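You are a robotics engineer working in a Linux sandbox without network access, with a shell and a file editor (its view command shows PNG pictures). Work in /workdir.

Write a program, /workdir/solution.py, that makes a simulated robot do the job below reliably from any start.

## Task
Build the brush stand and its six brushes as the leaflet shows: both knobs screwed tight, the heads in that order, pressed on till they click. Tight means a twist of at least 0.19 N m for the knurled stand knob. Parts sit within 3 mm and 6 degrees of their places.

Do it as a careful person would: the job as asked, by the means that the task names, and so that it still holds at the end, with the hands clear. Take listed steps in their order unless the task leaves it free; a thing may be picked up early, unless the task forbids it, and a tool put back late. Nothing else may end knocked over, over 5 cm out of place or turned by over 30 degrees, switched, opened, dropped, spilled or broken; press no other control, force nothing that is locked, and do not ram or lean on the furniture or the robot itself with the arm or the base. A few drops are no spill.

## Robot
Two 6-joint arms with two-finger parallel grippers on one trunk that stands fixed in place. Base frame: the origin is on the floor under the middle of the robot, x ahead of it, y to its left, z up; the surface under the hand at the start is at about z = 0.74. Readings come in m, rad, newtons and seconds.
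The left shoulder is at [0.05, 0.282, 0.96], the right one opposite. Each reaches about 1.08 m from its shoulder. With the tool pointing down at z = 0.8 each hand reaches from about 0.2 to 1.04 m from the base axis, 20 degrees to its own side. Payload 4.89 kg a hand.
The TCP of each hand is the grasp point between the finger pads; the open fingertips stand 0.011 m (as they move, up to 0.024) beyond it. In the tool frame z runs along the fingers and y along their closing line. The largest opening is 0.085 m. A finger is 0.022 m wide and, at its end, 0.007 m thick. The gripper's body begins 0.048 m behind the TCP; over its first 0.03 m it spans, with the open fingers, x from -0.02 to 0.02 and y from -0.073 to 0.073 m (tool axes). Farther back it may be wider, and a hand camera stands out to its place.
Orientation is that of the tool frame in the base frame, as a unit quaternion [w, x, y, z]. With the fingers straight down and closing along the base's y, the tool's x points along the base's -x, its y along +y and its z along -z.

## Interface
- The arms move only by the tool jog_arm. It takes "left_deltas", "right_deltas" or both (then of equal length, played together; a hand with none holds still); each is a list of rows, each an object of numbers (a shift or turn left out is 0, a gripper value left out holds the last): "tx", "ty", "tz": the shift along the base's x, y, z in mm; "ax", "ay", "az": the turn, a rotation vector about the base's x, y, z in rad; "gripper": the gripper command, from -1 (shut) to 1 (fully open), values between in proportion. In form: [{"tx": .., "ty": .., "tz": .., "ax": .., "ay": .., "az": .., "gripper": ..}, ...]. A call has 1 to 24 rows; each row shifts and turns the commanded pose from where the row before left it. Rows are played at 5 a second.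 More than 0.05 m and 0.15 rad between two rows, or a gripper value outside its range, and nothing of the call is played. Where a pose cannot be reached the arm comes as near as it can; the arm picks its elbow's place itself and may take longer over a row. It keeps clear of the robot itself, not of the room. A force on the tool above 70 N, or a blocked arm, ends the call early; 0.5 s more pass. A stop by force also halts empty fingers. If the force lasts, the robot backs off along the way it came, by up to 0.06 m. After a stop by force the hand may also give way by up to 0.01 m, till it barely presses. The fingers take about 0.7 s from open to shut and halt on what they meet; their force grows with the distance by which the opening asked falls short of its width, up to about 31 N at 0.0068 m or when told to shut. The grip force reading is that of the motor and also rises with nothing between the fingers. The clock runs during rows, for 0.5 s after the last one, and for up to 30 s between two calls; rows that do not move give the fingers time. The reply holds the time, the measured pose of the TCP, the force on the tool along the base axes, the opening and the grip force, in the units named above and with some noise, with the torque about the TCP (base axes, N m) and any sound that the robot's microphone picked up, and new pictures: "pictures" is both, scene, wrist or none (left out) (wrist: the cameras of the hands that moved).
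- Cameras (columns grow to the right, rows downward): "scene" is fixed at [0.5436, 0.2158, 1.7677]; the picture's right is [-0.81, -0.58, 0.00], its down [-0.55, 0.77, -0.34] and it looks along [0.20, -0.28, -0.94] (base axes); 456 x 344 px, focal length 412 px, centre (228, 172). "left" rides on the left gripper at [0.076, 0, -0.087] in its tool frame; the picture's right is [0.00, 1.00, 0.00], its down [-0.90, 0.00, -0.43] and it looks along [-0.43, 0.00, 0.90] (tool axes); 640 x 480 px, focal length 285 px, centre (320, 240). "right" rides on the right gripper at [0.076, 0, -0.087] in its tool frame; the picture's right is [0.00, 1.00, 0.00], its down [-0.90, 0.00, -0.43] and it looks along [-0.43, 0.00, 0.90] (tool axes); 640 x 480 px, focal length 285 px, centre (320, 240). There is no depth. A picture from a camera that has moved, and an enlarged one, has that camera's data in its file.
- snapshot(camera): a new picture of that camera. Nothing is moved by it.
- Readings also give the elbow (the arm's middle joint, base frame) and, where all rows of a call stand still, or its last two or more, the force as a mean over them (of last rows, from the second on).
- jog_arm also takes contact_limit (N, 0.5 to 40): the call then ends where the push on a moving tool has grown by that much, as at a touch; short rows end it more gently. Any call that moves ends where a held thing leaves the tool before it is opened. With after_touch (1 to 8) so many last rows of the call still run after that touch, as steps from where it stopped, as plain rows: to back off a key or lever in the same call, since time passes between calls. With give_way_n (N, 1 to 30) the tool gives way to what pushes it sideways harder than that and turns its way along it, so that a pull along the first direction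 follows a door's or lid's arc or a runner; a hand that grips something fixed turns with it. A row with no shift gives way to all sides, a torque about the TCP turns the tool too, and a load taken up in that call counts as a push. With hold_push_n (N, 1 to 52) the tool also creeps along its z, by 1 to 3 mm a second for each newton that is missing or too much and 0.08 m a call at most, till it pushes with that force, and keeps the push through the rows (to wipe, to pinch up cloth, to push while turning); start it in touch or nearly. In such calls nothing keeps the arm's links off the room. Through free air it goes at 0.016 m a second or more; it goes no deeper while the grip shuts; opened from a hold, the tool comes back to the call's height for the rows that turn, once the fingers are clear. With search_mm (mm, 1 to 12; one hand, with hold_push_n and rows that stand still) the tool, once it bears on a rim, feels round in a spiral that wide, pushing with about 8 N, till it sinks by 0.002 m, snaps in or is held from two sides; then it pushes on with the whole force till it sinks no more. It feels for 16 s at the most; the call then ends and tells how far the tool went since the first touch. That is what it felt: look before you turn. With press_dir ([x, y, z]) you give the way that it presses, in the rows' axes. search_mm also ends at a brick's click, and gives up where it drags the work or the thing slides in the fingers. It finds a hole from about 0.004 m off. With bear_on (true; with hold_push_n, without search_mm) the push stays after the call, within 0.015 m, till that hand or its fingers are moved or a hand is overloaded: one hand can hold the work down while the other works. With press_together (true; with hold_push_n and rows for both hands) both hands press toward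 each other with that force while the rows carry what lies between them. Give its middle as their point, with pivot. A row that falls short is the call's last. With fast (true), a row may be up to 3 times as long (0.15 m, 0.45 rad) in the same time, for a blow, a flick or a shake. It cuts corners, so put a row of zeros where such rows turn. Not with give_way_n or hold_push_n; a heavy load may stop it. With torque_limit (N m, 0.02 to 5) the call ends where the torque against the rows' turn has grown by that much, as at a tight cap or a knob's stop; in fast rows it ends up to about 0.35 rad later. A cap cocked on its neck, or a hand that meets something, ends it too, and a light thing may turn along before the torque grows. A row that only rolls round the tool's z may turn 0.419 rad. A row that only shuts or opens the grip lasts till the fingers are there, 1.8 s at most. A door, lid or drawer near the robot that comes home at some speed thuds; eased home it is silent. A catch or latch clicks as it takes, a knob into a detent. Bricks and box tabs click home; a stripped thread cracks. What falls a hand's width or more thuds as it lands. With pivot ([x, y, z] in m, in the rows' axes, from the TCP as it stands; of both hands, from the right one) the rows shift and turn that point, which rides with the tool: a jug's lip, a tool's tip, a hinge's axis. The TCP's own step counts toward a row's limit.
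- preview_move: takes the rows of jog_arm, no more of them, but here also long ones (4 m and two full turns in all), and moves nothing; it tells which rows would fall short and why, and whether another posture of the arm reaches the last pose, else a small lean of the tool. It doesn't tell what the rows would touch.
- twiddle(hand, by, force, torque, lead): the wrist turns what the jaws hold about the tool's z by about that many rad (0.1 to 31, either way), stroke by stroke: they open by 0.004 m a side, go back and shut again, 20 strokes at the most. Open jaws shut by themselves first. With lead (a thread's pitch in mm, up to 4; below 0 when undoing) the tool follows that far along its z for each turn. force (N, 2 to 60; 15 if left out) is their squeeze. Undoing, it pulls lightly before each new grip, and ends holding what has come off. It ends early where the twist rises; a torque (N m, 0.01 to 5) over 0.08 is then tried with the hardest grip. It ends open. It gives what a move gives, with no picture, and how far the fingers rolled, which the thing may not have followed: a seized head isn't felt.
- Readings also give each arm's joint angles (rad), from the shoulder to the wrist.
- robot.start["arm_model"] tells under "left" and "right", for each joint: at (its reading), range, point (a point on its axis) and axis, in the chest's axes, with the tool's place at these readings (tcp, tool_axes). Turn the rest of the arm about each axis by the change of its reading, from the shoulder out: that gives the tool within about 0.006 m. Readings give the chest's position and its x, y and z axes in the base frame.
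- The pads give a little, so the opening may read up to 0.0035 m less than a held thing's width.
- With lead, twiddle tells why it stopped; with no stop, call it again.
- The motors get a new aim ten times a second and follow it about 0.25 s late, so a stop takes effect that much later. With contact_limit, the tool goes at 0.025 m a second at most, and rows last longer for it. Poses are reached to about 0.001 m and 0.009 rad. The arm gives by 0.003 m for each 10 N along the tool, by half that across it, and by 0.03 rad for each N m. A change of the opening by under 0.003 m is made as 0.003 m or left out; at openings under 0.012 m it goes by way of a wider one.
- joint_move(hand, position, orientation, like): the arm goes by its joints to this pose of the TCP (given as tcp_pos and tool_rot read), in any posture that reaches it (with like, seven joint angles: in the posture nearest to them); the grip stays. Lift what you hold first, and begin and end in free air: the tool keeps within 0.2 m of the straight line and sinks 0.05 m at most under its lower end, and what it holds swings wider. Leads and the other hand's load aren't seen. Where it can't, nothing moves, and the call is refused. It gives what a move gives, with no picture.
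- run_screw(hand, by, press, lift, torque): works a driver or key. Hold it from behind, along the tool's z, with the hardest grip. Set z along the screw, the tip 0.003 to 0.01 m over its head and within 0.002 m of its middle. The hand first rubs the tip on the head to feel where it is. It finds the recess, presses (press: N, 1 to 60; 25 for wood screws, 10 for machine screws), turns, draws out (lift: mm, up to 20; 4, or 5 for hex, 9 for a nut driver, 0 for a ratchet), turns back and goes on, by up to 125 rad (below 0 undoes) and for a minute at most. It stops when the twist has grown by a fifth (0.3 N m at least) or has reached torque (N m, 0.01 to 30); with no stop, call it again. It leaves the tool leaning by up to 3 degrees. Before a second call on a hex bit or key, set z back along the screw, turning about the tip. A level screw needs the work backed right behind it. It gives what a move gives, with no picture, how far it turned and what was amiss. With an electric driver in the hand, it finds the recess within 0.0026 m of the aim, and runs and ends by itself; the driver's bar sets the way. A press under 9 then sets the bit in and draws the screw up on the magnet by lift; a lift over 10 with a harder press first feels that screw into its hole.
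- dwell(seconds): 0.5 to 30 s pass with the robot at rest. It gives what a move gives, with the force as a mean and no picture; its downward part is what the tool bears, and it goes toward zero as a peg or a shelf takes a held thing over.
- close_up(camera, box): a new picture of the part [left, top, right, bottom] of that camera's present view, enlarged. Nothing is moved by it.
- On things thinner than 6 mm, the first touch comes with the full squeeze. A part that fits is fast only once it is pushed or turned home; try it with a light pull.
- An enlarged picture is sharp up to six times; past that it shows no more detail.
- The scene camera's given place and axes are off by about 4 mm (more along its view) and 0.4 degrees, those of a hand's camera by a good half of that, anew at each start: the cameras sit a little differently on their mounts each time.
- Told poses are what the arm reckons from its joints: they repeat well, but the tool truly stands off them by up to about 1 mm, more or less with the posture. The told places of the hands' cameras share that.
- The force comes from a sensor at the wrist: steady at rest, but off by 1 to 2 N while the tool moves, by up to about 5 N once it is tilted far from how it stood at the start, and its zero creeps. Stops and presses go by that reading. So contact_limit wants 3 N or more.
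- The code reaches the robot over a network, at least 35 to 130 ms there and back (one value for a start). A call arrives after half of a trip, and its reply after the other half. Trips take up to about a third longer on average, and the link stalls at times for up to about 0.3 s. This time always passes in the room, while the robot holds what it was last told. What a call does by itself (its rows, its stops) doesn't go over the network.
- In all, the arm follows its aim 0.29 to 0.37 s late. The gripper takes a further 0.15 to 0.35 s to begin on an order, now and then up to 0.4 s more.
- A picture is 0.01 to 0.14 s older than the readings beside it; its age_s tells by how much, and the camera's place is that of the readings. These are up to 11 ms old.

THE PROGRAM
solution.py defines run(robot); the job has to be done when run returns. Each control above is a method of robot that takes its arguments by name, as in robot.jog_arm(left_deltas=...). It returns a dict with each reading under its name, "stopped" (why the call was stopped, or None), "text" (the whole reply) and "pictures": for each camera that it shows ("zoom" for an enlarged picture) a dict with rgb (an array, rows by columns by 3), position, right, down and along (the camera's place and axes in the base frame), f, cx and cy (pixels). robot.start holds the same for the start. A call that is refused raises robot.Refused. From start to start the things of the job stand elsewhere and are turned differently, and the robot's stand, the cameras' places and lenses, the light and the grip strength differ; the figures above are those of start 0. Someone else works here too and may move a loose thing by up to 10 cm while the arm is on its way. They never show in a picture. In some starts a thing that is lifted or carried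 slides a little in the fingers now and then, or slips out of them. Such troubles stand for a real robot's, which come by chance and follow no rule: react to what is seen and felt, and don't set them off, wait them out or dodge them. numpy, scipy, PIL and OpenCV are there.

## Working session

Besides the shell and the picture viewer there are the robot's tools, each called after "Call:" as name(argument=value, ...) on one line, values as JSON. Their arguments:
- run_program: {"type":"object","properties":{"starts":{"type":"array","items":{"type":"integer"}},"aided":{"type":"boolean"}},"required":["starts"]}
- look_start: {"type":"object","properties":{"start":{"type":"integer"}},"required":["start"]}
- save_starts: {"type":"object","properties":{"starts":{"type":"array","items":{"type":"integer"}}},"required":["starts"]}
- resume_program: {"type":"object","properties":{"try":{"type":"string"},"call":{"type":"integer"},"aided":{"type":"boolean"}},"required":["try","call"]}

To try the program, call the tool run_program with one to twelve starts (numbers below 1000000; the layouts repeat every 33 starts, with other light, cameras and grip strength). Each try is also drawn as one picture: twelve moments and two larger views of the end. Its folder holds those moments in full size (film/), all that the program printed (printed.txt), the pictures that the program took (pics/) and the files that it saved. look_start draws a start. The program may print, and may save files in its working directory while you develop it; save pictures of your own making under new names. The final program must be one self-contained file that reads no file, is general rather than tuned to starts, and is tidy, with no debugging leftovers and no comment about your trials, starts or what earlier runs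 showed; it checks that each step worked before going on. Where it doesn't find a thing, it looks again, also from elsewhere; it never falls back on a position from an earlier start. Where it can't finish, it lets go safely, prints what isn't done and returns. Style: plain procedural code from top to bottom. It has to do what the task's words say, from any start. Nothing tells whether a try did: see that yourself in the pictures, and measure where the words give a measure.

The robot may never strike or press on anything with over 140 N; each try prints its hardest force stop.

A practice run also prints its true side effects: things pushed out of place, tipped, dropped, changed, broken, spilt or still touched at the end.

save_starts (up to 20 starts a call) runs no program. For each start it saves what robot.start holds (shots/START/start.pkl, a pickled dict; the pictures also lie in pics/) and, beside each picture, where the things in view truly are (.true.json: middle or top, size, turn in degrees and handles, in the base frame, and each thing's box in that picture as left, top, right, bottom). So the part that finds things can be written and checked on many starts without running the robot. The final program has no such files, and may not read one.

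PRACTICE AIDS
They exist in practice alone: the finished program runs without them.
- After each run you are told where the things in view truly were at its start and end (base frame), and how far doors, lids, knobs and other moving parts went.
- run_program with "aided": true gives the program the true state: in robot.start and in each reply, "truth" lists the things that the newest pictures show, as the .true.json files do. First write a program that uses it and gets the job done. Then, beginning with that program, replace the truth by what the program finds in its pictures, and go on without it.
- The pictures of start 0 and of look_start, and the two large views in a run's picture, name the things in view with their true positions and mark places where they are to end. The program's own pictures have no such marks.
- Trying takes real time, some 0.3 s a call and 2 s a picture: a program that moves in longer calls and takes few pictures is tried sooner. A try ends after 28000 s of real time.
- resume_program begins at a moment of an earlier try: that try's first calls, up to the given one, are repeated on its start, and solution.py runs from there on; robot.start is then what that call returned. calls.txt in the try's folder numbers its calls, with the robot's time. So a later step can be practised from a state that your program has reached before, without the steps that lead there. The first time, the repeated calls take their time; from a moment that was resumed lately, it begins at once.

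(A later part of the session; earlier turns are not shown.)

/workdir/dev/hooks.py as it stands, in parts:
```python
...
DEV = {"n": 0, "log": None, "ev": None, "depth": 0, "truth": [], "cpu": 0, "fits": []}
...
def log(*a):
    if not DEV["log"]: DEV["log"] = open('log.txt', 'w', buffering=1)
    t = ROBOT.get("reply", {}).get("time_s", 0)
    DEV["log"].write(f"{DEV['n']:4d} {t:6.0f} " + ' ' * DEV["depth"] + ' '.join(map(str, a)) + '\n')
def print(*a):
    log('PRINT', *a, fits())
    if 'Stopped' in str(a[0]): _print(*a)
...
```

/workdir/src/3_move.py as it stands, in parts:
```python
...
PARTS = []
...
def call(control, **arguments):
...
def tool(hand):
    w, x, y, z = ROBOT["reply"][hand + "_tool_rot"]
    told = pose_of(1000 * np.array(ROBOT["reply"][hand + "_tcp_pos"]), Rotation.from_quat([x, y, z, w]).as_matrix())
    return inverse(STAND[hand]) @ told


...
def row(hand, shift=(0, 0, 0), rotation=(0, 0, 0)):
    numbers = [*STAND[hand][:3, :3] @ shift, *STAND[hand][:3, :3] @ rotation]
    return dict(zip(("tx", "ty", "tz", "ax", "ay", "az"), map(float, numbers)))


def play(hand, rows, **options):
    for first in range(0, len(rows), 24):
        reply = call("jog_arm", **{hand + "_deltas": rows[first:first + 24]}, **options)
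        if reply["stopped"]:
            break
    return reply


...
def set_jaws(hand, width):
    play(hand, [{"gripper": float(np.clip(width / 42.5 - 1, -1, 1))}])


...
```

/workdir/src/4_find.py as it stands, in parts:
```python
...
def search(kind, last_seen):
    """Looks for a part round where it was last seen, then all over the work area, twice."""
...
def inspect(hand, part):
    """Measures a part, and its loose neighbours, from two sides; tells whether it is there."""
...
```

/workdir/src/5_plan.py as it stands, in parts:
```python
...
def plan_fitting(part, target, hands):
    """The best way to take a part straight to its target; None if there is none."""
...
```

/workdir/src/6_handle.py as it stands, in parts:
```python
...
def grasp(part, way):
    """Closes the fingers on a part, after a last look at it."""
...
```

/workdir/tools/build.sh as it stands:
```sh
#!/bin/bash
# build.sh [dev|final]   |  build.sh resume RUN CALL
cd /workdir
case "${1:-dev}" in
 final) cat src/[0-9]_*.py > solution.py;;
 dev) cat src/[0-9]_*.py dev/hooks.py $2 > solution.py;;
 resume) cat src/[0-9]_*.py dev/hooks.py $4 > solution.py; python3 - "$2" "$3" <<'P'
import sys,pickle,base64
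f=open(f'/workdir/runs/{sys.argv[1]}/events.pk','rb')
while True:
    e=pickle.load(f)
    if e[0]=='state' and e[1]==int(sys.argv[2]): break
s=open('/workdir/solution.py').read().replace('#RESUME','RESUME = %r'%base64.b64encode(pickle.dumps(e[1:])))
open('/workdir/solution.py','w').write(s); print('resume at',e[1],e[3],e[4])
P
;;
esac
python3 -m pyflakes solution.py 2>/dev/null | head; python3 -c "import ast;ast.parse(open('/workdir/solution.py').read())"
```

View /workdir/runs/030_start5/film.png

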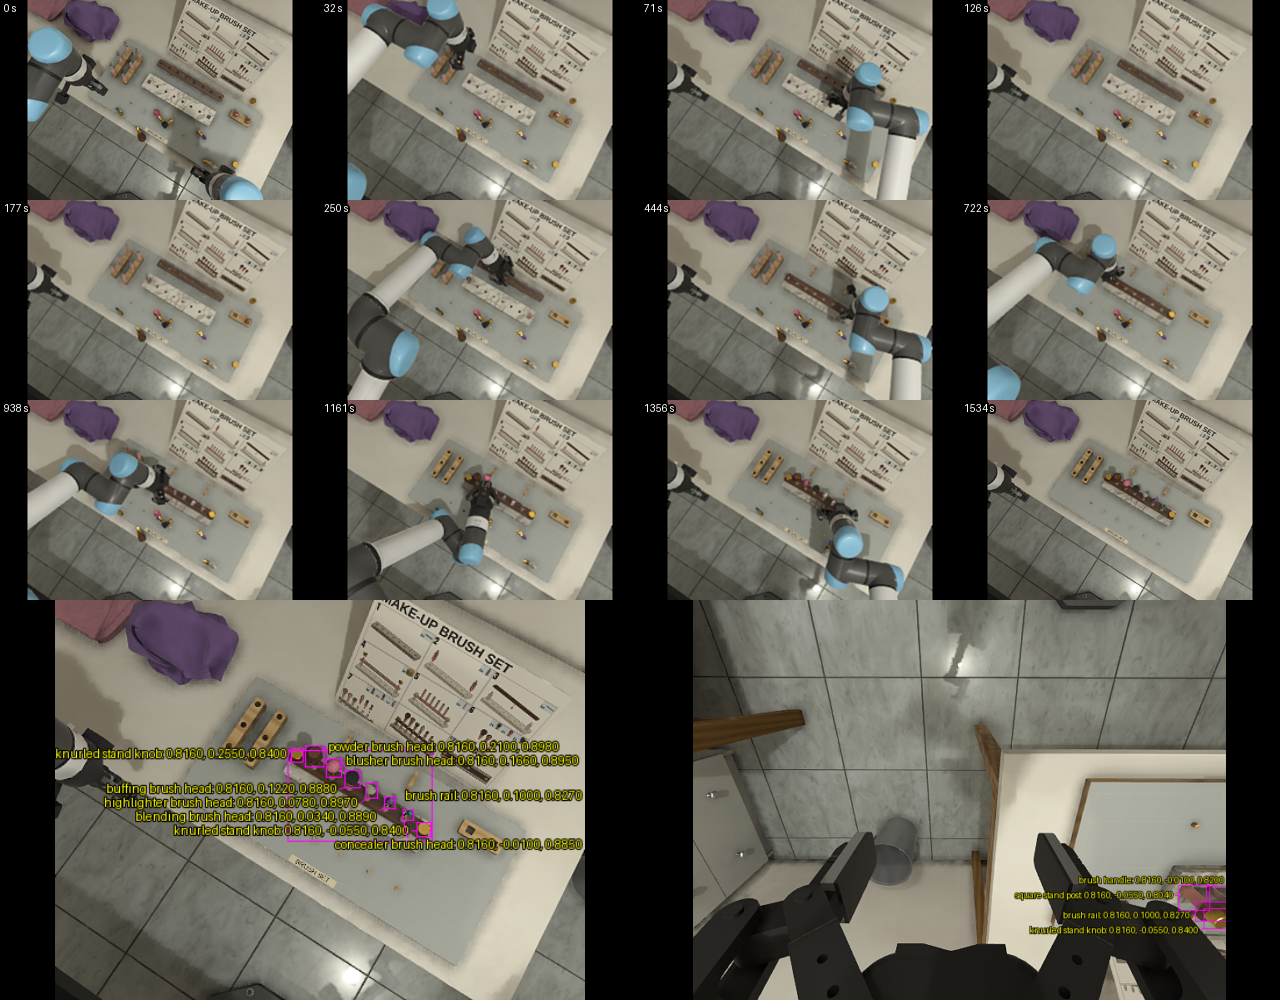

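```bash
cd /workdir; L(){ echo "-- $1"; awk -v a=$2 -v b=$3 '$1>=a && $1<=b' runs/030_start$1/log.txt | cut -c1-175; }; L 21 594 662; L 5 642 740 | grep -v "^ *[0-9]* *[0-9]* *grip  0" 
```

```text
-- 21
 594   1302  inspect -> right blending head True 0.92 [ -0.6 -66.   85.4] h-13 l0.4 
 594   1302 fit -> True 
 594   1302 fit concealer head y-110 ======
 594   1302  plan_fitting -> ['left', 'right'] None 
 599   1315  inspect -> right concealer head True 0.97 [  72.  -124.8  -11.1] h-118 l93.6 
 599   1315  plan_fitting -> ['right'] None 
 599   1315  plan_fitting -> ['left'] None 
 599   1315  get_at concealer head
 599   1315   plan_shifting -> concealer head ['left', 'right'] right cost5.1 tcp[-17.4   5.   22.5] tilt90 held45.0 w54 cpu3.3
 599   1315   plan_shifting -> concealer head ['right'] right cost5.1 tcp[-17.4   5.   22.5] tilt90 held45.0 w54 
 604   1331   grasp -> 0.99[ 0.5 -0.3  0. ]0.1 open44.6 tool[  65.2 -147.9    4.8] z[  3.    5.4 -99.8] y[-46.1 -88.5  -6.2] 
 606   1332   grip  1.00[-0.2 -0.4 -0.7]0.1 
 609   1346    STOP jog_arm stopped in row 5 (right hand): the held thing left the tool; the commanded pose is now the measured one | 
 609   1346 PRINT Setback: the right hand did not get where it was sent (stopped in row 5 (right hand): the held thing left the tool; the commanded pose is now the measured on
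 609   1346 recover 
 611   1352 fit concealer head y-110 ======
 615   1361  inspect -> right concealer head False 0.00 [-173.2 -109.2  103.8] h-45 l85.0 
 615   1361  search concealer head [-163.3 -119.   105. ]
 632   1363  search -> ['[-186.  -121.3  -12.2] h-49 l85.4'] cpu4.3
 632   1363 PRINT Setback: the concealer head was not where it had been 
 632   1363 recover 
 632   1363 fit concealer head y-110 ======
 636   1374  inspect -> right concealer head True 0.89 [-185.8 -121.5  -10.5] h-46 l94.7 
 636   1374  plan_fitting -> ['right'] right cost0.7 tcp[-19.9  -0.   13.5] tilt72 held15.8 w30 
 640   1380   inspect -> right handle True 0.91 [  -0.5 -110.1  -10.5] h46 l0.1 
 640   1380  sighted -> [  -0.3 -109.9   85. ] h0 l0.0 
 645   1389  grasp -> 0.84[ 0.   0.5 -0. ]0.3 open15.8 tool[-175.4 -132.6    8.2] z[-26.4  28.  -92.3] y[72.5 68.9  0.1] 
 647   1391  grip  0.65[-0.7 -0.7 -1. ]0.1 
 649   1396  grip  0.59[ 0.  -0.8  0.6]0.1 
 652   1402  press -> [  -0.3 -109.8   95.4] h169 l1.0 F[ 2.6 -0.2 10.9] open15.8 
 654   1402  grip  0.58[ 0.  -0.6  0.3]0.1 
 658   1408  press -> [   1.  -109.4   91.1] h165 l0.7 F[2.7 0.  9.2] open15.8 
 659   1412   HEARD heard: snap
 659   1412  click_on -> True [   1. -110.   85.] h179 l1.7 open15.5 
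 662   1416  SHORT right [-0.2  0.3  3.7] tool[ -56.9 -109.8  107. ] z[ 95.2  -0.2 -30.6] y[  0.  100.   -0.4] reach85
-- 5
 642   1395  inspect -> right blending head True 0.93 [ -0.1 -65.9  85.2] h124 l0.5 
 642   1395 fit -> True 
 642   1395 fit concealer head y-110 ======
 647   1406  inspect -> left concealer head True 0.96 [-189.2  177.8  -11.5] h76 l93.8 
 647   1406  plan_fitting -> ['left'] left cost2.1 tcp[-19.9   0.    5.5] tilt72 held15.8 w30 
 651   1414   inspect -> left handle True 0.93 [  -0.1 -109.7  -10.2] h174 l0.3 
 651   1414  sighted -> [  -0.7 -109.7   85. ] h0 l0.0 
 656   1425  grasp -> 0.84[-0.1  0.7  0. ]0.1 open15.8 tool[-187.3  184.2    7.3] z[ -8.9 -36.  -92.9] y[-97.2  23.3   0.2] 
 658   1427  grip CHANGED 0.76[ 0.3 -0.   3.6]0.0 [-188.7  177.7   37.4] h77 l93.8
 664   1441  press -> [  -0.4 -109.7   93.1] h162 l0.6 F[-2.3 -0.3 10.6] open15.8 
 670   1448  press -> [   0.5 -110.1   93.2] h140 l0.9 F[-2.5 -0.2  9.9] open15.8 
 676   1454  press -> [   0.2 -108.8   93.1] h-173 l0.7 F[-2.5 -0.2  9.5] open15.8 
 682   1461  press -> [  -1.5 -109.3   95.7] h150 l1.0 F[-2.1 -0.6 10.2] open15.5 
 688   1468  press -> [  -2.7 -110.    93. ] h167 l0.4 F[-2.3 -0.4  9.5] open15.5 
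 694   1474  press -> [  -1.6 -110.8   95.9] h153 l0.3 F[-1.9  0.4 10.1] open15.5 
 699   1480  press -> [  -0.8 -111.3   93. ] h-166 l0.5 F[-2.3 -0.4 10.2] open15.5 
 704   1486  press -> [   2.1 -109.3   92.9] h157 l0.9 F[-2.2 -0.1 10.6] open15.5 
 710   1492  press -> [   0.8 -107.9   95.8] h164 l0.7 F[-1.2 -0.5  8.7] open15.5 
 715   1498  press -> [   0.6 -107.1   95.8] h160 l0.6 F[-2.  -0.9 10.5] open15.5 
 720   1504  press -> [  -1.8 -107.5   96.1] h147 l0.5 F[-1.7 -0.4  9.3] open15.5 
 725   1510  press -> [  -3.1 -108.3   95.8] h137 l0.5 F[-1.8 -0.8  9.2] open15.5 
 730   1516  press -> [  -4.1 -109.9   88.8] h139 l0.2 F[-1.9 -0.2  8.2] open15.5 
 731   1519   HEARD heard: snap
 731   1519  click_on -> True [  -4.4 -110.4   82.8] h166 l0.7 open15.5 
 738   1529  inspect -> left concealer head True 0.89 [  -0.4 -109.9   85.3] h-127 l0.0 
 738   1529 fit -> True cpu3.8
 739   1534 END
```

```bash
cd /workdir; cat > tools/heads.py <<'P'
import re,glob,sys,numpy as np
np.set_printoptions(precision=1,suppress=True,linewidth=200)
vec=lambda s:np.array(list(map(float,re.search(r'\[([-\d. e+]*)\]',s).group(1).split())))
rows=[]
for d in sorted(sum((glob.glob(f'/workdir/runs/{a}*') for a in sys.argv[1:]),[])):
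    cur=None
    for l in open(d+'/log.txt'):
        s=l[12:].strip()
        if s.startswith('fit ') and '=====' in s: cur={'run':d.split('_start')[1],'n':int(l[:4]),'kind':s.split()[1][:4],'grip':[],'press':[]}
        if cur is None: continue
        if s.startswith('plan_fitting') and 'tcp' in s: cur['way']=s.split()[3][0]+re.search(r'tilt(\d+)',s).group(1); cur['tcp']=vec(s[s.index('tcp'):])
        if s.startswith('sighted'): cur['seat']=vec(s)
        if s.startswith('grasp'): cur['grasp']=vec(s)
        if s.startswith('grip'): cur['grip'].append((float(re.search(r'(\d\.\d\d)\[',s).group(1)),vec(s),'CHANGED' in s))
        if s.startswith('press'): cur['press'].append(vec(s))
        if s.startswith('click_on'): cur['click']=vec(s); rows.append(cur)
for c in sorted(rows,key=lambda c:c['kind']):
    if 'seat' not in c: continue
    g=c['grip']; print(f"{c['run']:>3} {c['n']} {c['kind']} {c['way']} {c['tcp'][[0,2]]} take {g[0][0]:.2f} {g[0][1][2]:+.1f}{'*' if g[0][2] else ' '} mount {g[1][0]:.2f} {g[1][1][2]:+.1f}{'*' if g[1][2] else ' '} n{len(c['press'])} z{c['press'][-1][2]:.0f} {c['click']-c['seat']}")
P
python3 tools/heads.py 030 029_start29
```

```text
 29 584 blen r72 [-19.9  13.5] take 0.59 +1.8  mount 0.55 +1.0  n1 z88 [ 0.3  0.  -2.4]
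 14 672 blen l72 [-19.9  13.5] take 0.61 -0.3  mount 0.58 +1.0  n4 z89 [-0.7  0.  -0.9]
 15 550 blen l72 [-19.9  13.5] take 0.61 -0.6  mount 0.57 +0.7  n1 z90 [ 0.1  0.  -4.5]
 19 648 blen r72 [-19.9  13.5] take 0.64 +0.5  mount 0.61 -0.4  n1 z91 [0.5 0.  1.3]
 21 564 blen r72 [-19.9  13.5] take 0.70 +0.4  mount 0.64 +0.6  n1 z90 [-0.6 -0.1 -0.6]
 24 595 blen l72 [-15.6   8.1] take 0.72 +0.4  mount 0.65 +1.1  n1 z89 [-0.4 -0.3 -2.1]
  5 613 blen r72 [-19.9  13.5] take 0.66 +1.4  mount 0.61 +0.6  n1 z90 [-0.3  0.2 -0.7]
  7 656 blen l72 [-19.9  13.5] take 0.62 +0.1  mount 0.52 +1.3  n1 z89 [ 0.1 -1.1 -1.3]
  9 621 blen r72 [-19.9  13.5] take 0.64 +1.3  mount 0.60 +2.4* n1 z90 [-0.3  0.1 -0.3]
 29 492 blus l72 [-19.    8.2] take 0.69 +1.7  mount 0.73 +0.6  n1 z90 [-0.8 -0.3 -3.2]
 14 531 blus r72 [-19.9   8.5] take 0.66 +0.5  mount 0.52 +0.5  n1 z89 [-0.1  0.3 -1.5]
 15 459 blus l72 [-18.    7.9] take 0.59 +0.6  mount 0.55 +0.7  n1 z90 [-0.4 -0.3 -4.2]
 19 521 blus r72 [-18.7   8.2] take 0.61 +0.8  mount 0.66 -0.2  n1 z91 [-0.7  0.4 -0.3]
 21 456 blus l72 [-19.    8.2] take 0.69 +1.0  mount 0.65 +1.0  n1 z89 [ 0.1  0.1 -3. ]
 24 508 blus r72 [-19.    8.2] take 0.59 +1.1  mount 0.71 +1.1  n1 z87 [ 0.   0.7 -3.6]
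  5 505 blus l72 [-19.    8.2] take 0.53 +1.9  mount 0.55 +1.8  n1 z89 [ 0.3  0.  -1.7]
  7 528 blus l72 [-19.    8.2] take 0.68 +1.0  mount 0.65 +1.3  n1 z89 [-0.2 -0.8 -2.4]
  9 468 blus l72 [-19.9   8.5] take 0.62 -0.8  mount 0.57 +1.1  n5 z89 [-2.3 -1.  -1.7]
 29 521 buff r72 [-19.    8.2] take 0.71 +0.8  mount 0.56 +0.1  n1 z89 [ 0.   0.4 -5.9]
 14 561 buff r72 [-19.9   8.5] take 0.73 +1.2  mount 0.67 -0.1  n1 z89 [-0.4  0.1 -2.4]
 15 488 buff r72 [-19.    8.2] take 0.71 -0.5  mount 0.64 +0.1  n1 z90 [-0.2  0.6 -8.3]
 19 550 buff r72 [-18.    7.9] take 0.79 +1.7  mount 0.72 +0.6  n1 z90 [-0.4 -0.3 -2.1]
 21 487 buff l72 [-19.    8.2] take 0.71 +1.0  mount 0.63 +1.3  n1 z90 [ 0.6 -0.8 -1.8]
 24 538 buff r72 [-18.    7.9] take 0.59 +0.9  mount 0.63 +0.8  n1 z90 [-0.1  0.3 -3. ]
  5 535 buff r72 [-18.    7.9] take 0.64 -0.2  mount 0.50 +0.2  n1 z91 [ 0.   0.3 -1.1]
  7 573 buff r72 [-19.    8.2] take 0.74 +1.5  mount 0.61 +2.2* n1 z92 [ 0.5  0.2 -2.1]
  9 522 buff r72 [-19.    8.2] take 0.62 +1.2  mount 0.56 +1.3  n1 z88 [-0.4  0.3 -1.8]
 29 613 conc l72 [-19.9   5.5] take 0.78 +0.4  mount 0.77 +1.1  n1 z90 [-0.1  0.1 -3. ]
 14 719 conc r72 [-19.9   9.5] take 0.70 +1.4  mount 0.62 +0.7  n1 z88 [ 0.4  0.5 -1.8]
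 15 580 conc r72 [-19.9   9.5] take 0.69 +0.4  mount 0.69 +0.2  n1 z86 [ 0.  -0.3  0.8]
 19 677 conc l72 [-19.9   9.5] take 0.71 +2.4* mount 0.68 -0.0  n13 z88 [-2.7 -0.3 -1.9]
 21 632 conc r72 [-19.9  13.5] take 0.65 -1.0  mount 0.59 +0.6  n2 z91 [ 1.3 -0.1  0. ]
 24 641 conc l72 [-19.9  13.5] take 0.68 +2.1  mount 0.65 +1.6  n1 z89 [-0.3 -0.8 -3.9]
  5 642 conc l72 [-19.9   5.5] take 0.76 +3.6* mount 0.78 +0.7  n13 z89 [-3.7 -0.7 -2.2]
  7 721 conc l72 [-19.9   5.5] take 0.73 +1.3  mount 0.75 +1.3  n1 z89 [-0.8 -0.3 -2. ]
  9 651 conc l72 [-19.9   9.5] take 0.64 +1.1  mount 0.65 +1.3  n1 z89 [-0.6 -1.1 -1.7]
 29 553 high l72 [-19.    8.2] take 0.44 +1.8  mount 0.32 +1.1  n1 z89 [-1.  -0.7 -4. ]
 14 590 high l72 [-19.9   8.5] take 0.57 +0.9  mount 0.48 +1.7  n5 z88 [-1.3 -1.3 -1.8]
 15 518 high l72 [-19.    8.2] take 0.61 -0.0  mount 0.62 +1.0  n1 z89 [-1.1 -0.2 -5.1]
 19 619 high r72 [-18.    7.9] take 0.40 +0.9  mount 0.57 +0.9  n1 z91 [-1.  -0.1 -0.8]
 21 518 high l72 [-19.    8.2] take 0.54 +1.9  mount 0.56 +1.0  n1 z89 [ 0.3 -0.8 -0.6]
 24 567 high r72 [-19.9   8.5] take 0.70 +1.1  mount 0.61 +1.1  n1 z84 [-0.2  0.5 -0.5]
  5 566 high l72 [-19.9   8.5] take 0.75 +1.1  mount 0.66 +1.3  n1 z89 [-0.1 -0.6 -1. ]
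  7 602 high l72 [-19.9   8.5] take 0.59 +0.9  mount 0.56 +0.9  n1 z90 [ 0.3 -0.5 -1.2]
  9 575 high l72 [-19.    8.2] take 0.58 +0.1  mount 0.42 +0.9  n1 z89 [-0.5 -0.2 -1.5]
 29 463 powd l72 [-19.    8.2] take 0.73 +1.2  mount 0.63 +0.4  n1 z91 [-0.5 -0.7 -4.4]
 14 481 powd l72 [-18.    7.9] take 0.58 +0.5  mount 0.59 +0.3  n5 z89 [-1.3 -0.7 -3.3]
 15 414 powd r72 [-18.    7.9] take 0.70 -0.2  mount 0.57 -0.2  n1 z89 [ 0.   0.  -4.1]
 19 492 powd r72 [-18.    7.9] take 0.74 +1.3  mount 0.67 +0.4  n1 z91 [-0.2  0.6 -1.7]
 21 406 powd l72 [-18.    7.9] take 0.71 +0.3  mount 0.64 +0.2  n1 z90 [-0.1  0.  -2.6]
 24 479 powd l72 [-19.    8.2] take 0.75 +1.2  mount 0.70 +1.6  n1 z90 [-0.2  0.3 -4.3]
  5 452 powd r72 [-17.8   8.2] take 0.62 -1.3  mount 0.52 -0.4  n2 z91 [ 1.8  0.3 -1.2]
  7 482 powd r72 [-19.    8.2] take 0.71 +1.2  mount 0.63 +1.5  n1 z89 [-0.3  0.7 -2.5]
  9 438 powd r72 [-19.    8.2] take 0.62 +0.5  mount 0.49 +1.1  n1 z88 [-0.7 -0.7 -2.2]
```

```bash
cd /workdir; L(){ echo "-- $1"; awk -v a=$2 -v b=$3 '$1>=a && $1<=b' runs/030_start$1/log.txt | cut -c1-165 | grep -v plan_; }; L 7 207 269; L 15 202 248; L 9 211 240; L 24 111 155; L 19 582 619
```

```text
-- 7
 211    333  inspect -> right knob True 0.99 [-152.1 -290.4  -20. ] h0 l0.0 
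 215    340   inspect -> right stud True 0.99 [   0.3 -154.8   53. ] h-151 l0.2 
 215    340  sighted -> [   0.3 -154.9   53. ] h0 l0.0 
 217    345 PRINT Setback: the knob seems to have moved 0.00[-0.  0. -0.]0.0
 217    345 recover 
 219    349 fit knob y-155 ======
 223    355  inspect -> right knob False 0.00 [-152.1 -290.4  -20. ] h0 l0.0 
 223    355  search knob [-152.1 -290.4  -11. ]
 226    359  search -> ['[ 152.9 -389.7  -24.9] h120 l92.2', '[-118.6 -340.8  -19.9] h-39 l0.4'] 
 226    359 PRINT Setback: the knob was not where it had been 
 226    359 recover 
 226    359 fit knob y-155 ======
 230    366  inspect -> right knob True 1.00 [-117.9 -341.2  -20. ] h0 l0.0 
 234    374   inspect -> right stud True 0.98 [   0.1 -154.7   53.2] h-132 l0.1 
 234    374  sighted -> [   0.1 -154.8   53. ] h0 l0.0 
 239    384  grasp -> 0.95[-0.8  0.6  0. ]0.0 open25.9 tool[-118.1 -341.9    9.8] z[  -0.8    0.2 -100. ] y[ 3.7 99.9  0.2] 
 241    386  grip CHANGED 0.91[-0.   0.  -8.2]0.0 [-118.2 -341.6   16.5] h-91 l0.1
 243    388  grip  0.93[-0.   0.1 -0.4]0.0 
 246    393  press -> [   0.6 -154.6   60.3] h135 l0.2 F[-1.3  0.2  6.1] open25.5 
 247    461   STOP twiddle the grip shut on nothing | time_s: 461.1
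 247    461  screw_tight -> False tool[   2.  -157.3  100.7] z[  -1.8    0.8 -100. ] y[-64.3  76.6   1.8] 
 253    469  inspect -> right knob True 0.94 [   0.8 -155.3   56.3] h0 l0.0 
 253    469 PRINT Setback: the knob does not sit as it should 
 253    469 recover 
 253    469 fit knob y-155 ======
 257    475  inspect -> right knob True 0.91 [   0.2 -155.    56.5] h0 l0.0 
 262    484  grasp -> 0.94[-0.1 -0.1  0. ]0.0 open25.9 tool[   0.4 -154.2   85.3] z[   0.2   -0.2 -100. ] y[-4.7 99.9 -0.2] 
 263    550   STOP twiddle None | time_s: 549.6
 264    586   STOP twiddle the twist at the wrist rose to the torque asked for | time_s: 586.4
 264    586  screw_tight -> True tool[   0.4 -155.5   80.8] z[  -0.1    0.6 -100. ] y[25.5 96.7  0.6] 
-- 15
 205    464  inspect -> right knob True 0.99 [ -62.1 -319.2  -20. ] h0 l0.0 
 209    471   inspect -> right stud True 0.99 [  0.5 155.3  52.6] h105 l0.4 
 209    471  sighted -> [  0.5 155.4  53. ] h0 l0.0 
 214    481  grasp -> 0.97[-0.7  0.3  0. ]0.0 open25.6 tool[ -61.6 -319.9    8.8] z[   0.2    0.2 -100. ] y[ 4.9 99.9  0.2] 
 216    482  grip  1.00[-0.   0.  -1.3]0.0 
 218    486  grip  0.94[-0.   0.1 -1.8]0.0 
 222    493  press -> [  1.5 155.8  60.4] h91 l0.2 F[-0.1  0.1  6.2] open25.6 
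 223    560   STOP twiddle None | time_s: 560.5
 224    624   STOP twiddle None | time_s: 624.2
 225    671   STOP twiddle the twist at the wrist rose to the torque asked for | time_s: 671.3
 225    671  screw_tight -> True tool[ -1.  155.3  84.3] z[  -0.1   -1.  -100. ] y[17.9 98.4 -1. ] 
 231    680  inspect -> right knob False 0.70 [ -1.5 155.2  53. ] h0 l0.0 
 231    680 PRINT Setback: the knob does not sit as it should 
 231    680 recover 
 231    680 fit knob y155 ======
 236    692  inspect -> left knob True 0.77 [ -0.3 155.4  53.4] h0 l0.0 
 241    701  grasp -> 0.81[ 0.1 -0.3  0. ]0.0 open25.6 tool[  0.1 154.6  81.8] z[   0.     0.2 -100. ] y[ 4.8 99.9  0.2] 
 242    762   STOP twiddle None | time_s: 761.9
 243    831   STOP twiddle the twist at the wrist rose to the torque asked for | time_s: 830.6
 243    831  screw_tight -> True tool[  0.  154.4  81.4] z[  -0.4    0.7 -100. ] y[-43.3  90.1   0.8] 
-- 9
 214    453  inspect -> right knob True 0.98 [ -87.5 -402.1  -20. ] h-17 l180.0 
 214    453  get_at knob
 216    456 PRINT Setback: the knob seems to have moved 0.46[-1.1  0.5  0. ]0.0
 216    456 recover 
 218    461 fit knob y155 ======
 222    467  inspect -> right knob True 0.97 [ -87.7 -402.1  -20. ] h-14 l180.0 
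 222    467  get_at knob
 224    472 PRINT Setback: the knob seems to have moved 0.00[-0.7  0.7  0. ]0.0
 224    472 recover 
 226    477 fit knob y155 ======
 230    482  inspect -> right knob True 0.98 [ -87.8 -401.9  -20. ] h-14 l180.0 
 230    482  get_at knob
 235    494   grasp -> 0.00[-0.6  0.4  0. ]0.0 open25.5 tool[ -75.3 -402.5  -10.8] z[-70.3   4.7 -70.9] y[ 6.9 99.8 -0.2] 
 237    495   grip CHANGED 0.41[0.  0.5 2.6]0.0 [ -87.4 -401.1   27.8] h-94 l179.9
-- 24
 114    121  inspect -> right post True 0.95 [  70.1 -251.6  -19.3] h-59 l0.2 
 119    131  grasp -> 0.96[ 0.  -0.2 -0. ]0.1 open16.1 tool[  61.7 -252.5   31.9] z[ 70.5   2.  -70.9] y[ -1.7 100.    1.1] 
 121    132  grip  0.94[ 0.   0.3 -0.1]0.2 
 123    136  grip  0.90[0.  0.4 0.2]0.1 
 127    142  press -> [ -0.1 155.1  -0.3] h-170 l0.9 F[-0.6 -4.4 11.1] open16.1 
 129    143  grip  0.96[0.  0.3 0.1]0.1 
 133    149  press -> [  1.4 154.4   0.4] h-177 l1.0 F[ 0.7 -3.1 10.2] open16.1 
 135    150  grip  0.96[0.  0.6 0.2]0.1 
 139    156  press -> [  0.5 156.3   0.4] h-167 l0.5 F[ 0.3 -3.4 10.7] open16.1 
 141    157  grip  0.97[ 0.   0.8 -0.1]0.1 
 144    162  press -> [ -0.2 156.4   0.5] h-148 l0.6 F[-1.4 -3.7  9.8] open16.1 
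 146    163  grip  0.96[0.  0.5 0. ]0.1 
 149    169  press -> [ -0.7 154.8  -9.6] h168 l0.6 F[ 0.6 -2.9 10.2] open16.1 
 152    174  SHORT right [-0.  -0.2  4.5] tool[-38.1 154.9  65.1] z[ 70.4   0.2 -71. ] y[ -0.7 100.   -0.4] reach76
-- 19
 585   1246  inspect -> right highlighter head True 0.81 [-189.1 -191.6  -11.1] h-55 l86.1 
 589   1253   inspect -> right handle True 0.91 [ -0.6 -22.8 -10.5] h42 l0.6 
 589   1253  sighted -> [  0.1 -22.   85. ] h0 l0.0 
 594   1262  grasp -> 0.81[ 0.1 -0.2 -0. ]0.1 open16.0 tool[-185.  -197.7    8. ] z[-13.9  19.9 -97. ] y[81.4 58.   0.2] 
 596   1263  grip CHANGED 0.38[0.7 0.5 3.1]0.0 [-189.4 -190.9   36.9] h-54 l86.1
 598   1269  grip  0.34[ 0.  -0.2 -0.4]0.0 
 601   1274  press -> [  0.5 -22.   94.8] h-169 l1.1 F[-0.2  0.6 10.3] open16.0 
 603   1275  grip  0.39[-0.  -0.   0.4]0.0 
 606   1280  press -> [  1.5 -21.3  94.8] h176 l0.7 F[-0.3  0.8  9.7] open16.0 
 608   1280  grip  0.34[ 0.  -0.3 -0.8]0.0 
 612   1286  press -> [  0.1 -20.7  94.7] h-154 l0.9 F[-0.4  0.4  9.1] open16.0 
 614   1287  grip  0.18[-0.  -0.4  2.9]0.0 
 614   1287 PRINT Setback: the highlighter head does not seem to sit well in the fingers 
 614   1287 recover 
 619   1300  set_down -> highlighter head [-188.6 -190.8   -8.5] h-55 l86.2 for [-189.1 -191.6  -11.1] h-55 l86.1 
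 619   1300 fit highlighter head y-22 ======
```

```bash
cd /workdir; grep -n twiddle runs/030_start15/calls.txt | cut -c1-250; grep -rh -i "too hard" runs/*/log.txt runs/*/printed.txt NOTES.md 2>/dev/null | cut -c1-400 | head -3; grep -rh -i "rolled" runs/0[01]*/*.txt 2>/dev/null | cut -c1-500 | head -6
```

```text
193:193 338.2 s twiddle
194:194 401.4 s twiddle
195:195 447.8 s twiddle
223:223 560.5 s twiddle
224:224 624.2 s twiddle
225:225 671.3 s twiddle
242:242 761.9 s twiddle
243:243 830.6 s twiddle
tw t 117.1 p [0.8161, -0.1542, 0.8626] F [-0.9, -0.2, -0.2] T [0.03, -0.14, 0.01] open 0.0131 0.1 stop it turns too hard, or the strokes slip, at about 0.09 N m ['fingers rolled: 2.601', 'strokes: 4', 'stopped: it turns too hard, or the strokes slip, at about 0.09 N m']
tw t 144.4 p [0.8161, -0.1542, 0.8626] F [-1.0, 0.0, -0.4] T [0.0, -0.16, 0.01] open 0.0131 0.0 stop it turns too hard, or the strokes slip, at about 0.10 N m ['fingers rolled: 3.037', 'strokes: 4', 'stopped: it turns too hard, or the strokes slip, at about 0.10 N m']
tw t 175.6 p [0.816, -0.1539, 0.8626] F [-0.2, 0.1, 0.4] T [-0.01, -0.05, 0.0] open 0.0131 0.0 stop it turns too hard, or the strokes slip, at about 0.10 N m ['fingers rolled: 2.321', 'strokes: 4', 'stopped: it turns too hard, or the strokes slip, at about 0.10 N m']
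tw t 117.1 p [0.8161, -0.1542, 0.8626] F [-0.9, -0.2, -0.2] T [0.03, -0.14, 0.01] open 0.0131 0.1 stop it turns too hard, or the strokes slip, at about 0.09 N m ['fingers rolled: 2.601', 'strokes: 4', 'stopped: it turns too hard, or the strokes slip, at about 0.09 N m']
tw t 144.4 p [0.8161, -0.1542, 0.8626] F [-1.0, 0.0, -0.4] T [0.0, -0.16, 0.01] open 0.0131 0.0 stop it turns too hard, or the strokes slip, at about 0.10 N m ['fingers rolled: 3.037', 'strokes: 4', 'stopped: it turns too hard, or the strokes slip, at about 0.10 N m']
tw t 175.6 p [0.816, -0.1539, 0.8626] F [-0.2, 0.1, 0.4] T [-0.01, -0.05, 0.0] open 0.0131 0.0 stop it turns too hard, or the strokes slip, at about 0.10 N m ['fingers rolled: 2.321', 'strokes: 4', 'stopped: it turns too hard, or the strokes slip, at about 0.10 N m']
tw t 91.9 p [0.8165, -0.1557, 0.8655] F [-0.3, -0.1, 0.5] T [0.0, -0.05, 0.02] open 0.0 24.8 stop the jaws are shut, and hold nothing ['fingers rolled: 0.0', 'strokes: 0', 'stopped: the jaws are shut, and hold nothing']
tw t 166.4 p [0.8161, -0.155, 0.8674] F [0.0, -0.2, -0.1] T [0.03, 0.01, 0.01] open 0.0384 0.1 stop None ['fingers rolled: 18.151', 'strokes: 7']
tw t 228.7 p [0.8167, -0.155, 0.8654] F [-0.3, 0.4, -0.4] T [-0.05, -0.07, 0.02] open 0.0387 0.1 stop None ['fingers rolled: 15.708', 'strokes: 6']
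```

```bash
cd /workdir; cat > dev/x_tight.py <<'P'

def fit(kind, target):
    hand = 'right'
    part = [p for p in PARTS if p['kind'] == 'knob' and abs(p['pose'][1, 3] + 155) < 10][0]
    inspect(hand, part)
    way = plan_fitting(part, part['pose'], [hand]); grasp(part, way)
    def T(tag, r):
        log(tag, r['stopped'], np.round(r[hand + '_wrist_torque'], 3).tolist(), r[hand + '_wrist_force'], 'yaw', round(float(np.arctan2(tool(hand)[1, 1], tool(hand)[0, 1])), 3), 'grip', r[hand + '_gripper_force'])
    T('rest', call('dwell', seconds=0.5))
    T('tighten', play(hand, [row(hand, rotation=-0.01 * Z)] * 24, torque_limit=0.25))
    T('rest', call('dwell', seconds=0.5))
    set_jaws(hand, 34); T('open', call('dwell', seconds=0.5)); set_jaws(hand, 0)
    T('rest', call('dwell', seconds=0.5))
    T('tighten fast', play(hand, [row(hand, rotation=-0.05 * Z)] * 10, torque_limit=0.25))
    T('rest', call('dwell', seconds=0.5))
    set_jaws(hand, 34); T('open', call('dwell', seconds=0.5)); set_jaws(hand, 0)
    for k in range(14): T('undo', play(hand, [row(hand, rotation=0.012 * (1 + k // 4 * 2) * Z)]))
    set_jaws(hand, 34); T('open', call('dwell', seconds=0.5)); set_jaws(hand, 0)
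    for k in range(12): T('do', play(hand, [row(hand, rotation=-0.06 * Z)]))
    raise SystemExit
P
tools/build.sh resume 030_start15 201 dev/x_tight.py
```

```text
resume at 201 knob 155.0
```

Call:
resume_program(try="030_start15", call=201)

```text
start 15: the program ran to its end; ended at 524 s after 51 calls; force stops 0; side effects: bs knob0 is still touched; picture: runs/031_start15/film.png
truly, at the start (base frame, m): brush rail middle [0.921, -0.1, 0.772], turned -90.0 degrees; square stand post middle [0.886, -0.352, 0.794], turned -90.0 degrees; square stand post middle [0.886, -0.408, 0.794], turned -90.0 degrees; brush handle middle [0.766, 0.21, 0.81], turned -90.0 degrees; brush handle middle [0.766, 0.15, 0.81], turned -90.0 degrees; brush handle middle [0.826, 0.21, 0.81], turned -90.0 degrees; brush handle middle [0.826, 0.15, 0.81], turned -90.0 degrees; brush handle middle [0.886, 0.21, 0.81], turned -90.0 degrees; brush handle middle [0.886, 0.15, 0.81], turned -90.0 degrees; knurled stand knob middle [0.728, -0.082, 0.767], turned -33.0 degrees; knurled stand knob middle [0.753, -0.419, 0.767], turned -134.0 degrees; powder brush head middle [0.744, -0.199, 0.773], turned 51.0 degrees; blusher brush head middle [0.983, 0.181, 0.752], turned -1.0 degrees; buffing brush head middle [0.676, -0.365, 0.769], turned -47.0 degrees; highlighter brush head middle [0.647, 0.093, 0.769], turned 96.0 degrees; blending brush head middle [0.59, -0.17, 0.748], turned -165.0 degrees
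truly, at the end (base frame, m): brush rail middle [0.819, -0.1, 0.828], turned -91.0 degrees; square stand post middle [0.819, 0.055, 0.805], turned -90.0 degrees; square stand post middle [0.816, -0.255, 0.805], turned -93.0 degrees; brush handle middle [0.766, 0.21, 0.81], turned -90.0 degrees; brush handle middle [0.766, 0.15, 0.81], turned -90.0 degrees; brush handle middle [0.826, 0.21, 0.81], turned -90.0 degrees; brush handle middle [0.826, 0.15, 0.81], turned -90.0 degrees; brush handle middle [0.886, 0.21, 0.81], turned -90.0 degrees; brush handle middle [0.886, 0.15, 0.81], turned -90.0 degrees; knurled stand knob middle [0.816, -0.255, 0.84], turned -48.0 degrees; knurled stand knob middle [0.753, -0.419, 0.767], turned -134.0 degrees; powder brush head middle [0.743, -0.201, 0.772], turned 51.0 degrees; blusher brush head middle [0.983, 0.181, 0.752], turned -1.0 degrees; buffing brush head middle [0.676, -0.365, 0.769], turned -47.0 degrees; highlighter brush head middle [0.647, 0.093, 0.769], turned 95.0 degrees; blending brush head middle [0.59, -0.17, 0.748], turned -165.0 degrees
```

```bash
cd /workdir; cut -c13-150 runs/031_start15/log.txt
```

```text
inspect -> right knob True 0.77 [   0.1 -154.7   53. ] h0 l0.0 
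plan_fitting -> ['right'] right cost0.1 tcp[ 0. -0. 29.] tilt0 held25.5 w40 
grasp -> 0.72[0.3 0.1 0. ]0.0 open25.6 tool[  -0.4 -154.8   82.4] z[  -0.2   -0.  -100. ] y[ -0.9 100.    0. ] 
rest None [0.11, 0.03, -0.05] [-0.2, -1.4, 1.3] yaw 1.579 grip 24.6
tighten None [-0.04, 0.12, 0.19] [0.4, -0.1, 0.8] yaw 1.347 grip 25.1
rest None [-0.12, 0.14, 0.12] [0.6, 0.6, 0.6] yaw 1.347 grip 24.2
open None [-0.15, 0.11, -0.04] [0.5, 1.0, 0.9] yaw 1.337 grip 0.0
rest None [-0.12, 0.09, -0.02] [0.3, 1.1, 0.8] yaw 1.337 grip 24.4
STOP jog_arm stopped in row 4 (right hand): the torque grew by the amount asked; the commanded pose is now the measured one | 
tighten fast stopped in row 4 (right hand): the torque grew by the amount asked; the commanded pose is now the measured one [-0.08, 0.06, 
rest None [-0.03, 0.04, -0.09] [0.1, 0.6, 0.5] yaw 1.276 grip 24.8
open None [-0.09, 0.01, -0.03] [-0.2, 0.7, 0.2] yaw 1.276 grip 0.0
undo None [0.03, 0.06, -0.07] [0.2, -0.1, 0.2] yaw 1.288 grip 24.4
undo None [0.0, 0.03, -0.1] [0.1, 0.1, 0.3] yaw 1.297 grip 24.8
undo None [-0.08, 0.01, -0.08] [-0.1, 0.5, 0.6] yaw 1.311 grip 25.1
undo None [-0.09, 0.02, -0.13] [0.0, 0.6, 0.9] yaw 1.323 grip 24.9
undo None [-0.11, 0.04, -0.16] [0.2, 0.9, 0.2] yaw 1.355 grip 25.1
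undo None [-0.07, 0.06, -0.27] [0.6, 0.4, 0.7] yaw 1.389 grip 24.9
undo None [-0.1, -0.01, -0.19] [-0.1, 0.8, 0.1] yaw 1.431 grip 24.8
undo None [-0.03, -0.03, -0.25] [-0.1, 0.4, 0.9] yaw 1.459 grip 25.3
undo None [-0.09, 0.1, -0.27] [0.6, 0.5, 0.5] yaw 1.521 grip 25.0
undo None [-0.1, 0.07, -0.24] [0.4, 0.3, 0.2] yaw 1.583 grip 24.6
undo None [-0.14, 0.1, -0.3] [0.8, 0.3, 0.7] yaw 1.639 grip 24.8
undo None [-0.08, 0.04, -0.25] [0.3, 0.2, 0.5] yaw 1.703 grip 24.6
undo None [-0.04, 0.09, -0.16] [0.6, -0.8, 0.8] yaw 1.792 grip 24.8
undo None [0.0, 0.05, -0.16] [0.5, -2.6, 0.3] yaw 1.87 grip 24.6
open None [0.0, 0.06, -0.03] [0.0, -0.1, 0.4] yaw 1.881 grip 0.1
do None [-0.01, 0.1, 0.23] [-0.1, -0.4, 0.4] yaw 1.824 grip 24.7
do None [-0.07, 0.14, 0.22] [0.7, 0.3, 0.2] yaw 1.768 grip 24.7
do None [-0.02, 0.06, 0.07] [0.5, -0.1, 0.3] yaw 1.705 grip 24.7
do None [-0.11, 0.02, 0.12] [0.0, 0.3, 0.2] yaw 1.643 grip 24.6
do None [-0.06, 0.07, 0.1] [0.3, -0.1, 0.7] yaw 1.581 grip 24.6
do None [-0.14, 0.03, 0.07] [0.1, 0.5, 0.3] yaw 1.525 grip 24.8
do None [-0.07, 0.05, 0.09] [0.2, 0.0, -0.1] yaw 1.463 grip 25.1
do None [-0.07, 0.06, 0.11] [0.3, -0.1, -0.3] yaw 1.403 grip 24.9
do None [-0.06, -0.01, 0.14] [-0.2, -0.2, 0.7] yaw 1.345 grip 24.6
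do None [-0.08, 0.12, 0.21] [0.3, 0.0, 0.0] yaw 1.286 grip 24.6
do None [-0.11, 0.02, 0.21] [-0.2, 0.3, 0.4] yaw 1.228 grip 24.6
do None [-0.08, 0.02, 0.23] [-0.1, 0.0, 0.4] yaw 1.167 grip 24.7
```

```bash
cd /workdir; cat > dev/x_tight.py <<'P'

def fit(kind, target):
    hand = 'right'
    part = [p for p in PARTS if p['kind'] == 'knob' and abs(p['pose'][1, 3] + 155) < 10][0]
    inspect(hand, part)
    way = plan_fitting(part, part['pose'], [hand]); grasp(part, way)
    def T(tag):
        r = call('dwell', seconds=1); call('snapshot', camera=hand)
        tr = [(t['name'][:4], t.get('turn', t.get('turn_deg', t.get('yaw')))) for t in DEV['truth'] if abs(t['centre'][0] - .816) < .01 and (abs(t['centre'][1] + .255) < .01 or 'rail' in t['name'])]
        log(tag, round(r[hand + '_wrist_torque'][2], 3), 'yaw', round(float(np.degrees(np.arctan2(tool(hand)[1, 1], tool(hand)[0, 1]))), 1), tr)
    call('snapshot', camera=hand); log(str(DEV['truth'][0]))
    T('rest')
    for k in range(14): play(hand, [row(hand, rotation=-0.04 * Z)]); T('do')
    set_jaws(hand, 34); T('open'); set_jaws(hand, 0)
    for k in range(16): play(hand, [row(hand, rotation=0.07 * Z)]); T('undo')
    set_jaws(hand, 34); T('open'); set_jaws(hand, 0)
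    for k in range(20): play(hand, [row(hand, rotation=-0.07 * Z)]); T('do')
    raise SystemExit
P
tools/build.sh resume 030_start15 201 dev/x_tight.py
```

```text
resume at 201 knob 155.0
```

Call:
resume_program(try="030_start15", call=201, aided=true)

```text
start 15: the program ran to its end; ended at 622 s after 171 calls; force stops 0; side effects: bs knob0 is still touched; picture: runs/032_start15/film.png
truly, at the start (base frame, m): brush rail middle [0.921, -0.1, 0.772], turned -90.0 degrees; square stand post middle [0.886, -0.352, 0.794], turned -90.0 degrees; square stand post middle [0.886, -0.408, 0.794], turned -90.0 degrees; brush handle middle [0.766, 0.21, 0.81], turned -90.0 degrees; brush handle middle [0.766, 0.15, 0.81], turned -90.0 degrees; brush handle middle [0.826, 0.21, 0.81], turned -90.0 degrees; brush handle middle [0.826, 0.15, 0.81], turned -90.0 degrees; brush handle middle [0.886, 0.21, 0.81], turned -90.0 degrees; brush handle middle [0.886, 0.15, 0.81], turned -90.0 degrees; knurled stand knob middle [0.728, -0.082, 0.767], turned -33.0 degrees; knurled stand knob middle [0.753, -0.419, 0.767], turned -134.0 degrees; powder brush head middle [0.744, -0.199, 0.773], turned 51.0 degrees; blusher brush head middle [0.983, 0.181, 0.752], turned -1.0 degrees; buffing brush head middle [0.676, -0.365, 0.769], turned -47.0 degrees; highlighter brush head middle [0.647, 0.093, 0.769], turned 96.0 degrees; blending brush head middle [0.59, -0.17, 0.748], turned -165.0 degrees
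truly, at the end (base frame, m): brush rail middle [0.819, -0.099, 0.828], turned -91.0 degrees; square stand post middle [0.819, 0.057, 0.805], turned -90.0 degrees; square stand post middle [0.816, -0.254, 0.805], turned -93.0 degrees; brush handle middle [0.766, 0.21, 0.81], turned -90.0 degrees; brush handle middle [0.766, 0.15, 0.81], turned -90.0 degrees; brush handle middle [0.826, 0.21, 0.81], turned -90.0 degrees; brush handle middle [0.826, 0.15, 0.81], turned -90.0 degrees; brush handle middle [0.886, 0.21, 0.81], turned -90.0 degrees; brush handle middle [0.886, 0.15, 0.81], turned -90.0 degrees; knurled stand knob middle [0.817, -0.254, 0.84], turned -51.0 degrees; knurled stand knob middle [0.753, -0.419, 0.767], turned -134.0 degrees; powder brush head middle [0.743, -0.201, 0.772], turned 51.0 degrees; blusher brush head middle [0.983, 0.181, 0.752], turned -1.0 degrees; buffing brush head middle [0.676, -0.365, 0.769], turned -47.0 degrees; highlighter brush head middle [0.647, 0.093, 0.769], turned 96.0 degrees; blending brush head middle [0.59, -0.17, 0.748], turned -165.0 degrees
```

```bash
cd /workdir; cut -c13-250 runs/032_start15/log.txt
```

```text
inspect -> right knob True 0.76 [   0.2 -154.8   53. ] h0 l0.0 
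plan_fitting -> ['right'] right cost0.2 tcp[-0.  0. 29.] tilt0 held25.5 w40 
grasp -> 0.70[ 0.  -0.1  0. ]0.0 open25.6 tool[   1.3 -155.    82.5] z[  -0.6   -0.2 -100. ] y[ 7.5 99.7 -0.2] 
{'name': 'brush rail', 'centre': [0.816, -0.1, 0.827], 'size': [0.34, 0.036, 0.008], 'yaw': -90.0, 'tilt': 0, 'foot_top_z': [0.823, 0.831]}
rest -0.02 yaw 85.7 [('brus', -90.0), ('squa', -92.0), ('knur', -47.0)]
do 0.05 yaw 83.4 [('brus', -90.0), ('squa', -92.0), ('knur', -47.0)]
do 0.06 yaw 80.9 [('brus', -90.0), ('squa', -93.0), ('knur', -47.0)]
do 0.09 yaw 78.8 [('brus', -90.0), ('squa', -93.0), ('knur', -48.0)]
do 0.13 yaw 76.5 [('brus', -90.0), ('squa', -93.0), ('knur', -48.0)]
do 0.14 yaw 74.2 [('brus', -90.0), ('squa', -93.0), ('knur', -48.0)]
do 0.12 yaw 71.8 [('brus', -90.0), ('squa', -93.0), ('knur', -49.0)]
do 0.15 yaw 69.7 [('brus', -90.0), ('squa', -93.0), ('knur', -49.0)]
do 0.17 yaw 67.2 [('brus', -90.0), ('squa', -93.0), ('knur', -49.0)]
do 0.17 yaw 64.8 [('brus', -91.0), ('squa', -93.0), ('knur', -50.0)]
do 0.17 yaw 62.8 [('brus', -91.0), ('squa', -93.0), ('knur', -50.0)]
do 0.13 yaw 60.5 [('brus', -90.0), ('squa', -93.0), ('knur', -50.0)]
do 0.11 yaw 58.2 [('brus', -90.0), ('squa', -93.0), ('knur', -50.0)]
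do 0.1 yaw 55.8 [('brus', -90.0), ('squa', -93.0), ('knur', -50.0)]
do 0.09 yaw 53.7 [('brus', -90.0), ('squa', -93.0), ('knur', -50.0)]
open -0.03 yaw 53.2 [('brus', -90.0), ('squa', -93.0), ('knur', -50.0)]
undo -0.08 yaw 57.4 [('brus', -89.0), ('squa', -92.0), ('knur', -49.0)]
undo -0.1 yaw 61.1 [('brus', -89.0), ('squa', -91.0), ('knur', -48.0)]
undo -0.07 yaw 65.2 [('brus', -89.0), ('squa', -91.0), ('knur', -48.0)]
undo -0.08 yaw 69.5 [('brus', -89.0), ('squa', -91.0), ('knur', -48.0)]
undo -0.05 yaw 73.2 [('brus', -89.0), ('squa', -91.0), ('knur', -48.0)]
undo -0.12 yaw 77.3 [('brus', -89.0), ('squa', -91.0), ('knur', -48.0)]
undo -0.22 yaw 81.3 [('brus', -89.0), ('squa', -91.0), ('knur', -47.0)]
undo -0.02 yaw 85.2 [('brus', -88.0), ('squa', -91.0), ('knur', -47.0)]
undo -0.23 yaw 89.2 [('brus', -88.0), ('squa', -90.0), ('knur', -47.0)]
undo -0.07 yaw 93.1 [('brus', -88.0), ('squa', -90.0), ('knur', -46.0)]
undo -0.12 yaw 97.3 [('brus', -88.0), ('squa', -90.0), ('knur', -46.0)]
undo -0.09 yaw 101.3 [('brus', -88.0), ('squa', -90.0), ('knur', -46.0)]
undo -0.13 yaw 105.1 [('brus', -88.0), ('squa', -90.0), ('knur', -45.0)]
undo -0.13 yaw 109.1 [('brus', -88.0), ('squa', -90.0), ('knur', -45.0)]
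undo -0.18 yaw 113.2 [('brus', -88.0), ('squa', -90.0), ('knur', -45.0)]
undo -0.19 yaw 117.0 [('brus', -88.0), ('squa', -90.0), ('knur', -45.0)]
open -0.02 yaw 117.0 [('brus', -88.0), ('squa', -90.0), ('knur', -45.0)]
do 0.12 yaw 113.7 [('brus', -90.0), ('squa', -91.0), ('knur', -46.0)]
do 0.1 yaw 109.6 [('brus', -90.0), ('squa', -91.0), ('knur', -47.0)]
do 0.13 yaw 105.8 [('brus', -90.0), ('squa', -92.0), ('knur', -47.0)]
do 0.14 yaw 101.9 [('brus', -90.0), ('squa', -92.0), ('knur', -48.0)]
do 0.08 yaw 97.7 [('brus', -91.0), ('squa', -92.0), ('knur', -48.0)]
do 0.05 yaw 93.6 [('brus', -91.0), ('squa', -92.0), ('knur', -48.0)]
do 0.04 yaw 89.6 [('brus', -91.0), ('squa', -92.0), ('knur', -48.0)]
do 0.01 yaw 85.6 [('brus', -91.0), ('squa', -92.0), ('knur', -49.0)]
do 0.05 yaw 81.5 [('brus', -91.0), ('squa', -93.0), ('knur', -49.0)]
do 0.06 yaw 77.6 [('brus', -91.0), ('squa', -93.0), ('knur', -49.0)]
do 0.08 yaw 73.7 [('brus', -91.0), ('squa', -93.0), ('knur', -49.0)]
do 0.16 yaw 69.7 [('brus', -91.0), ('squa', -93.0), ('knur', -50.0)]
do 0.16 yaw 65.8 [('brus', -91.0), ('squa', -93.0), ('knur', -50.0)]
do 0.13 yaw 61.9 [('brus', -91.0), ('squa', -93.0), ('knur', -50.0)]
do 0.12 yaw 57.5 [('brus', -91.0), ('squa', -93.0), ('knur', -50.0)]
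do 0.08 yaw 53.7 [('brus', -91.0), ('squa', -93.0), ('knur', -50.0)]
do 0.11 yaw 49.5 [('brus', -91.0), ('squa', -93.0), ('knur', -50.0)]
do 0.06 yaw 45.6 [('brus', -91.0), ('squa', -93.0), ('knur', -50.0)]
do 0.06 yaw 41.6 [('brus', -91.0), ('squa', -93.0), ('knur', -50.0)]
do 0.15 yaw 37.7 [('brus', -91.0), ('squa', -93.0), ('knur', -51.0)]
```

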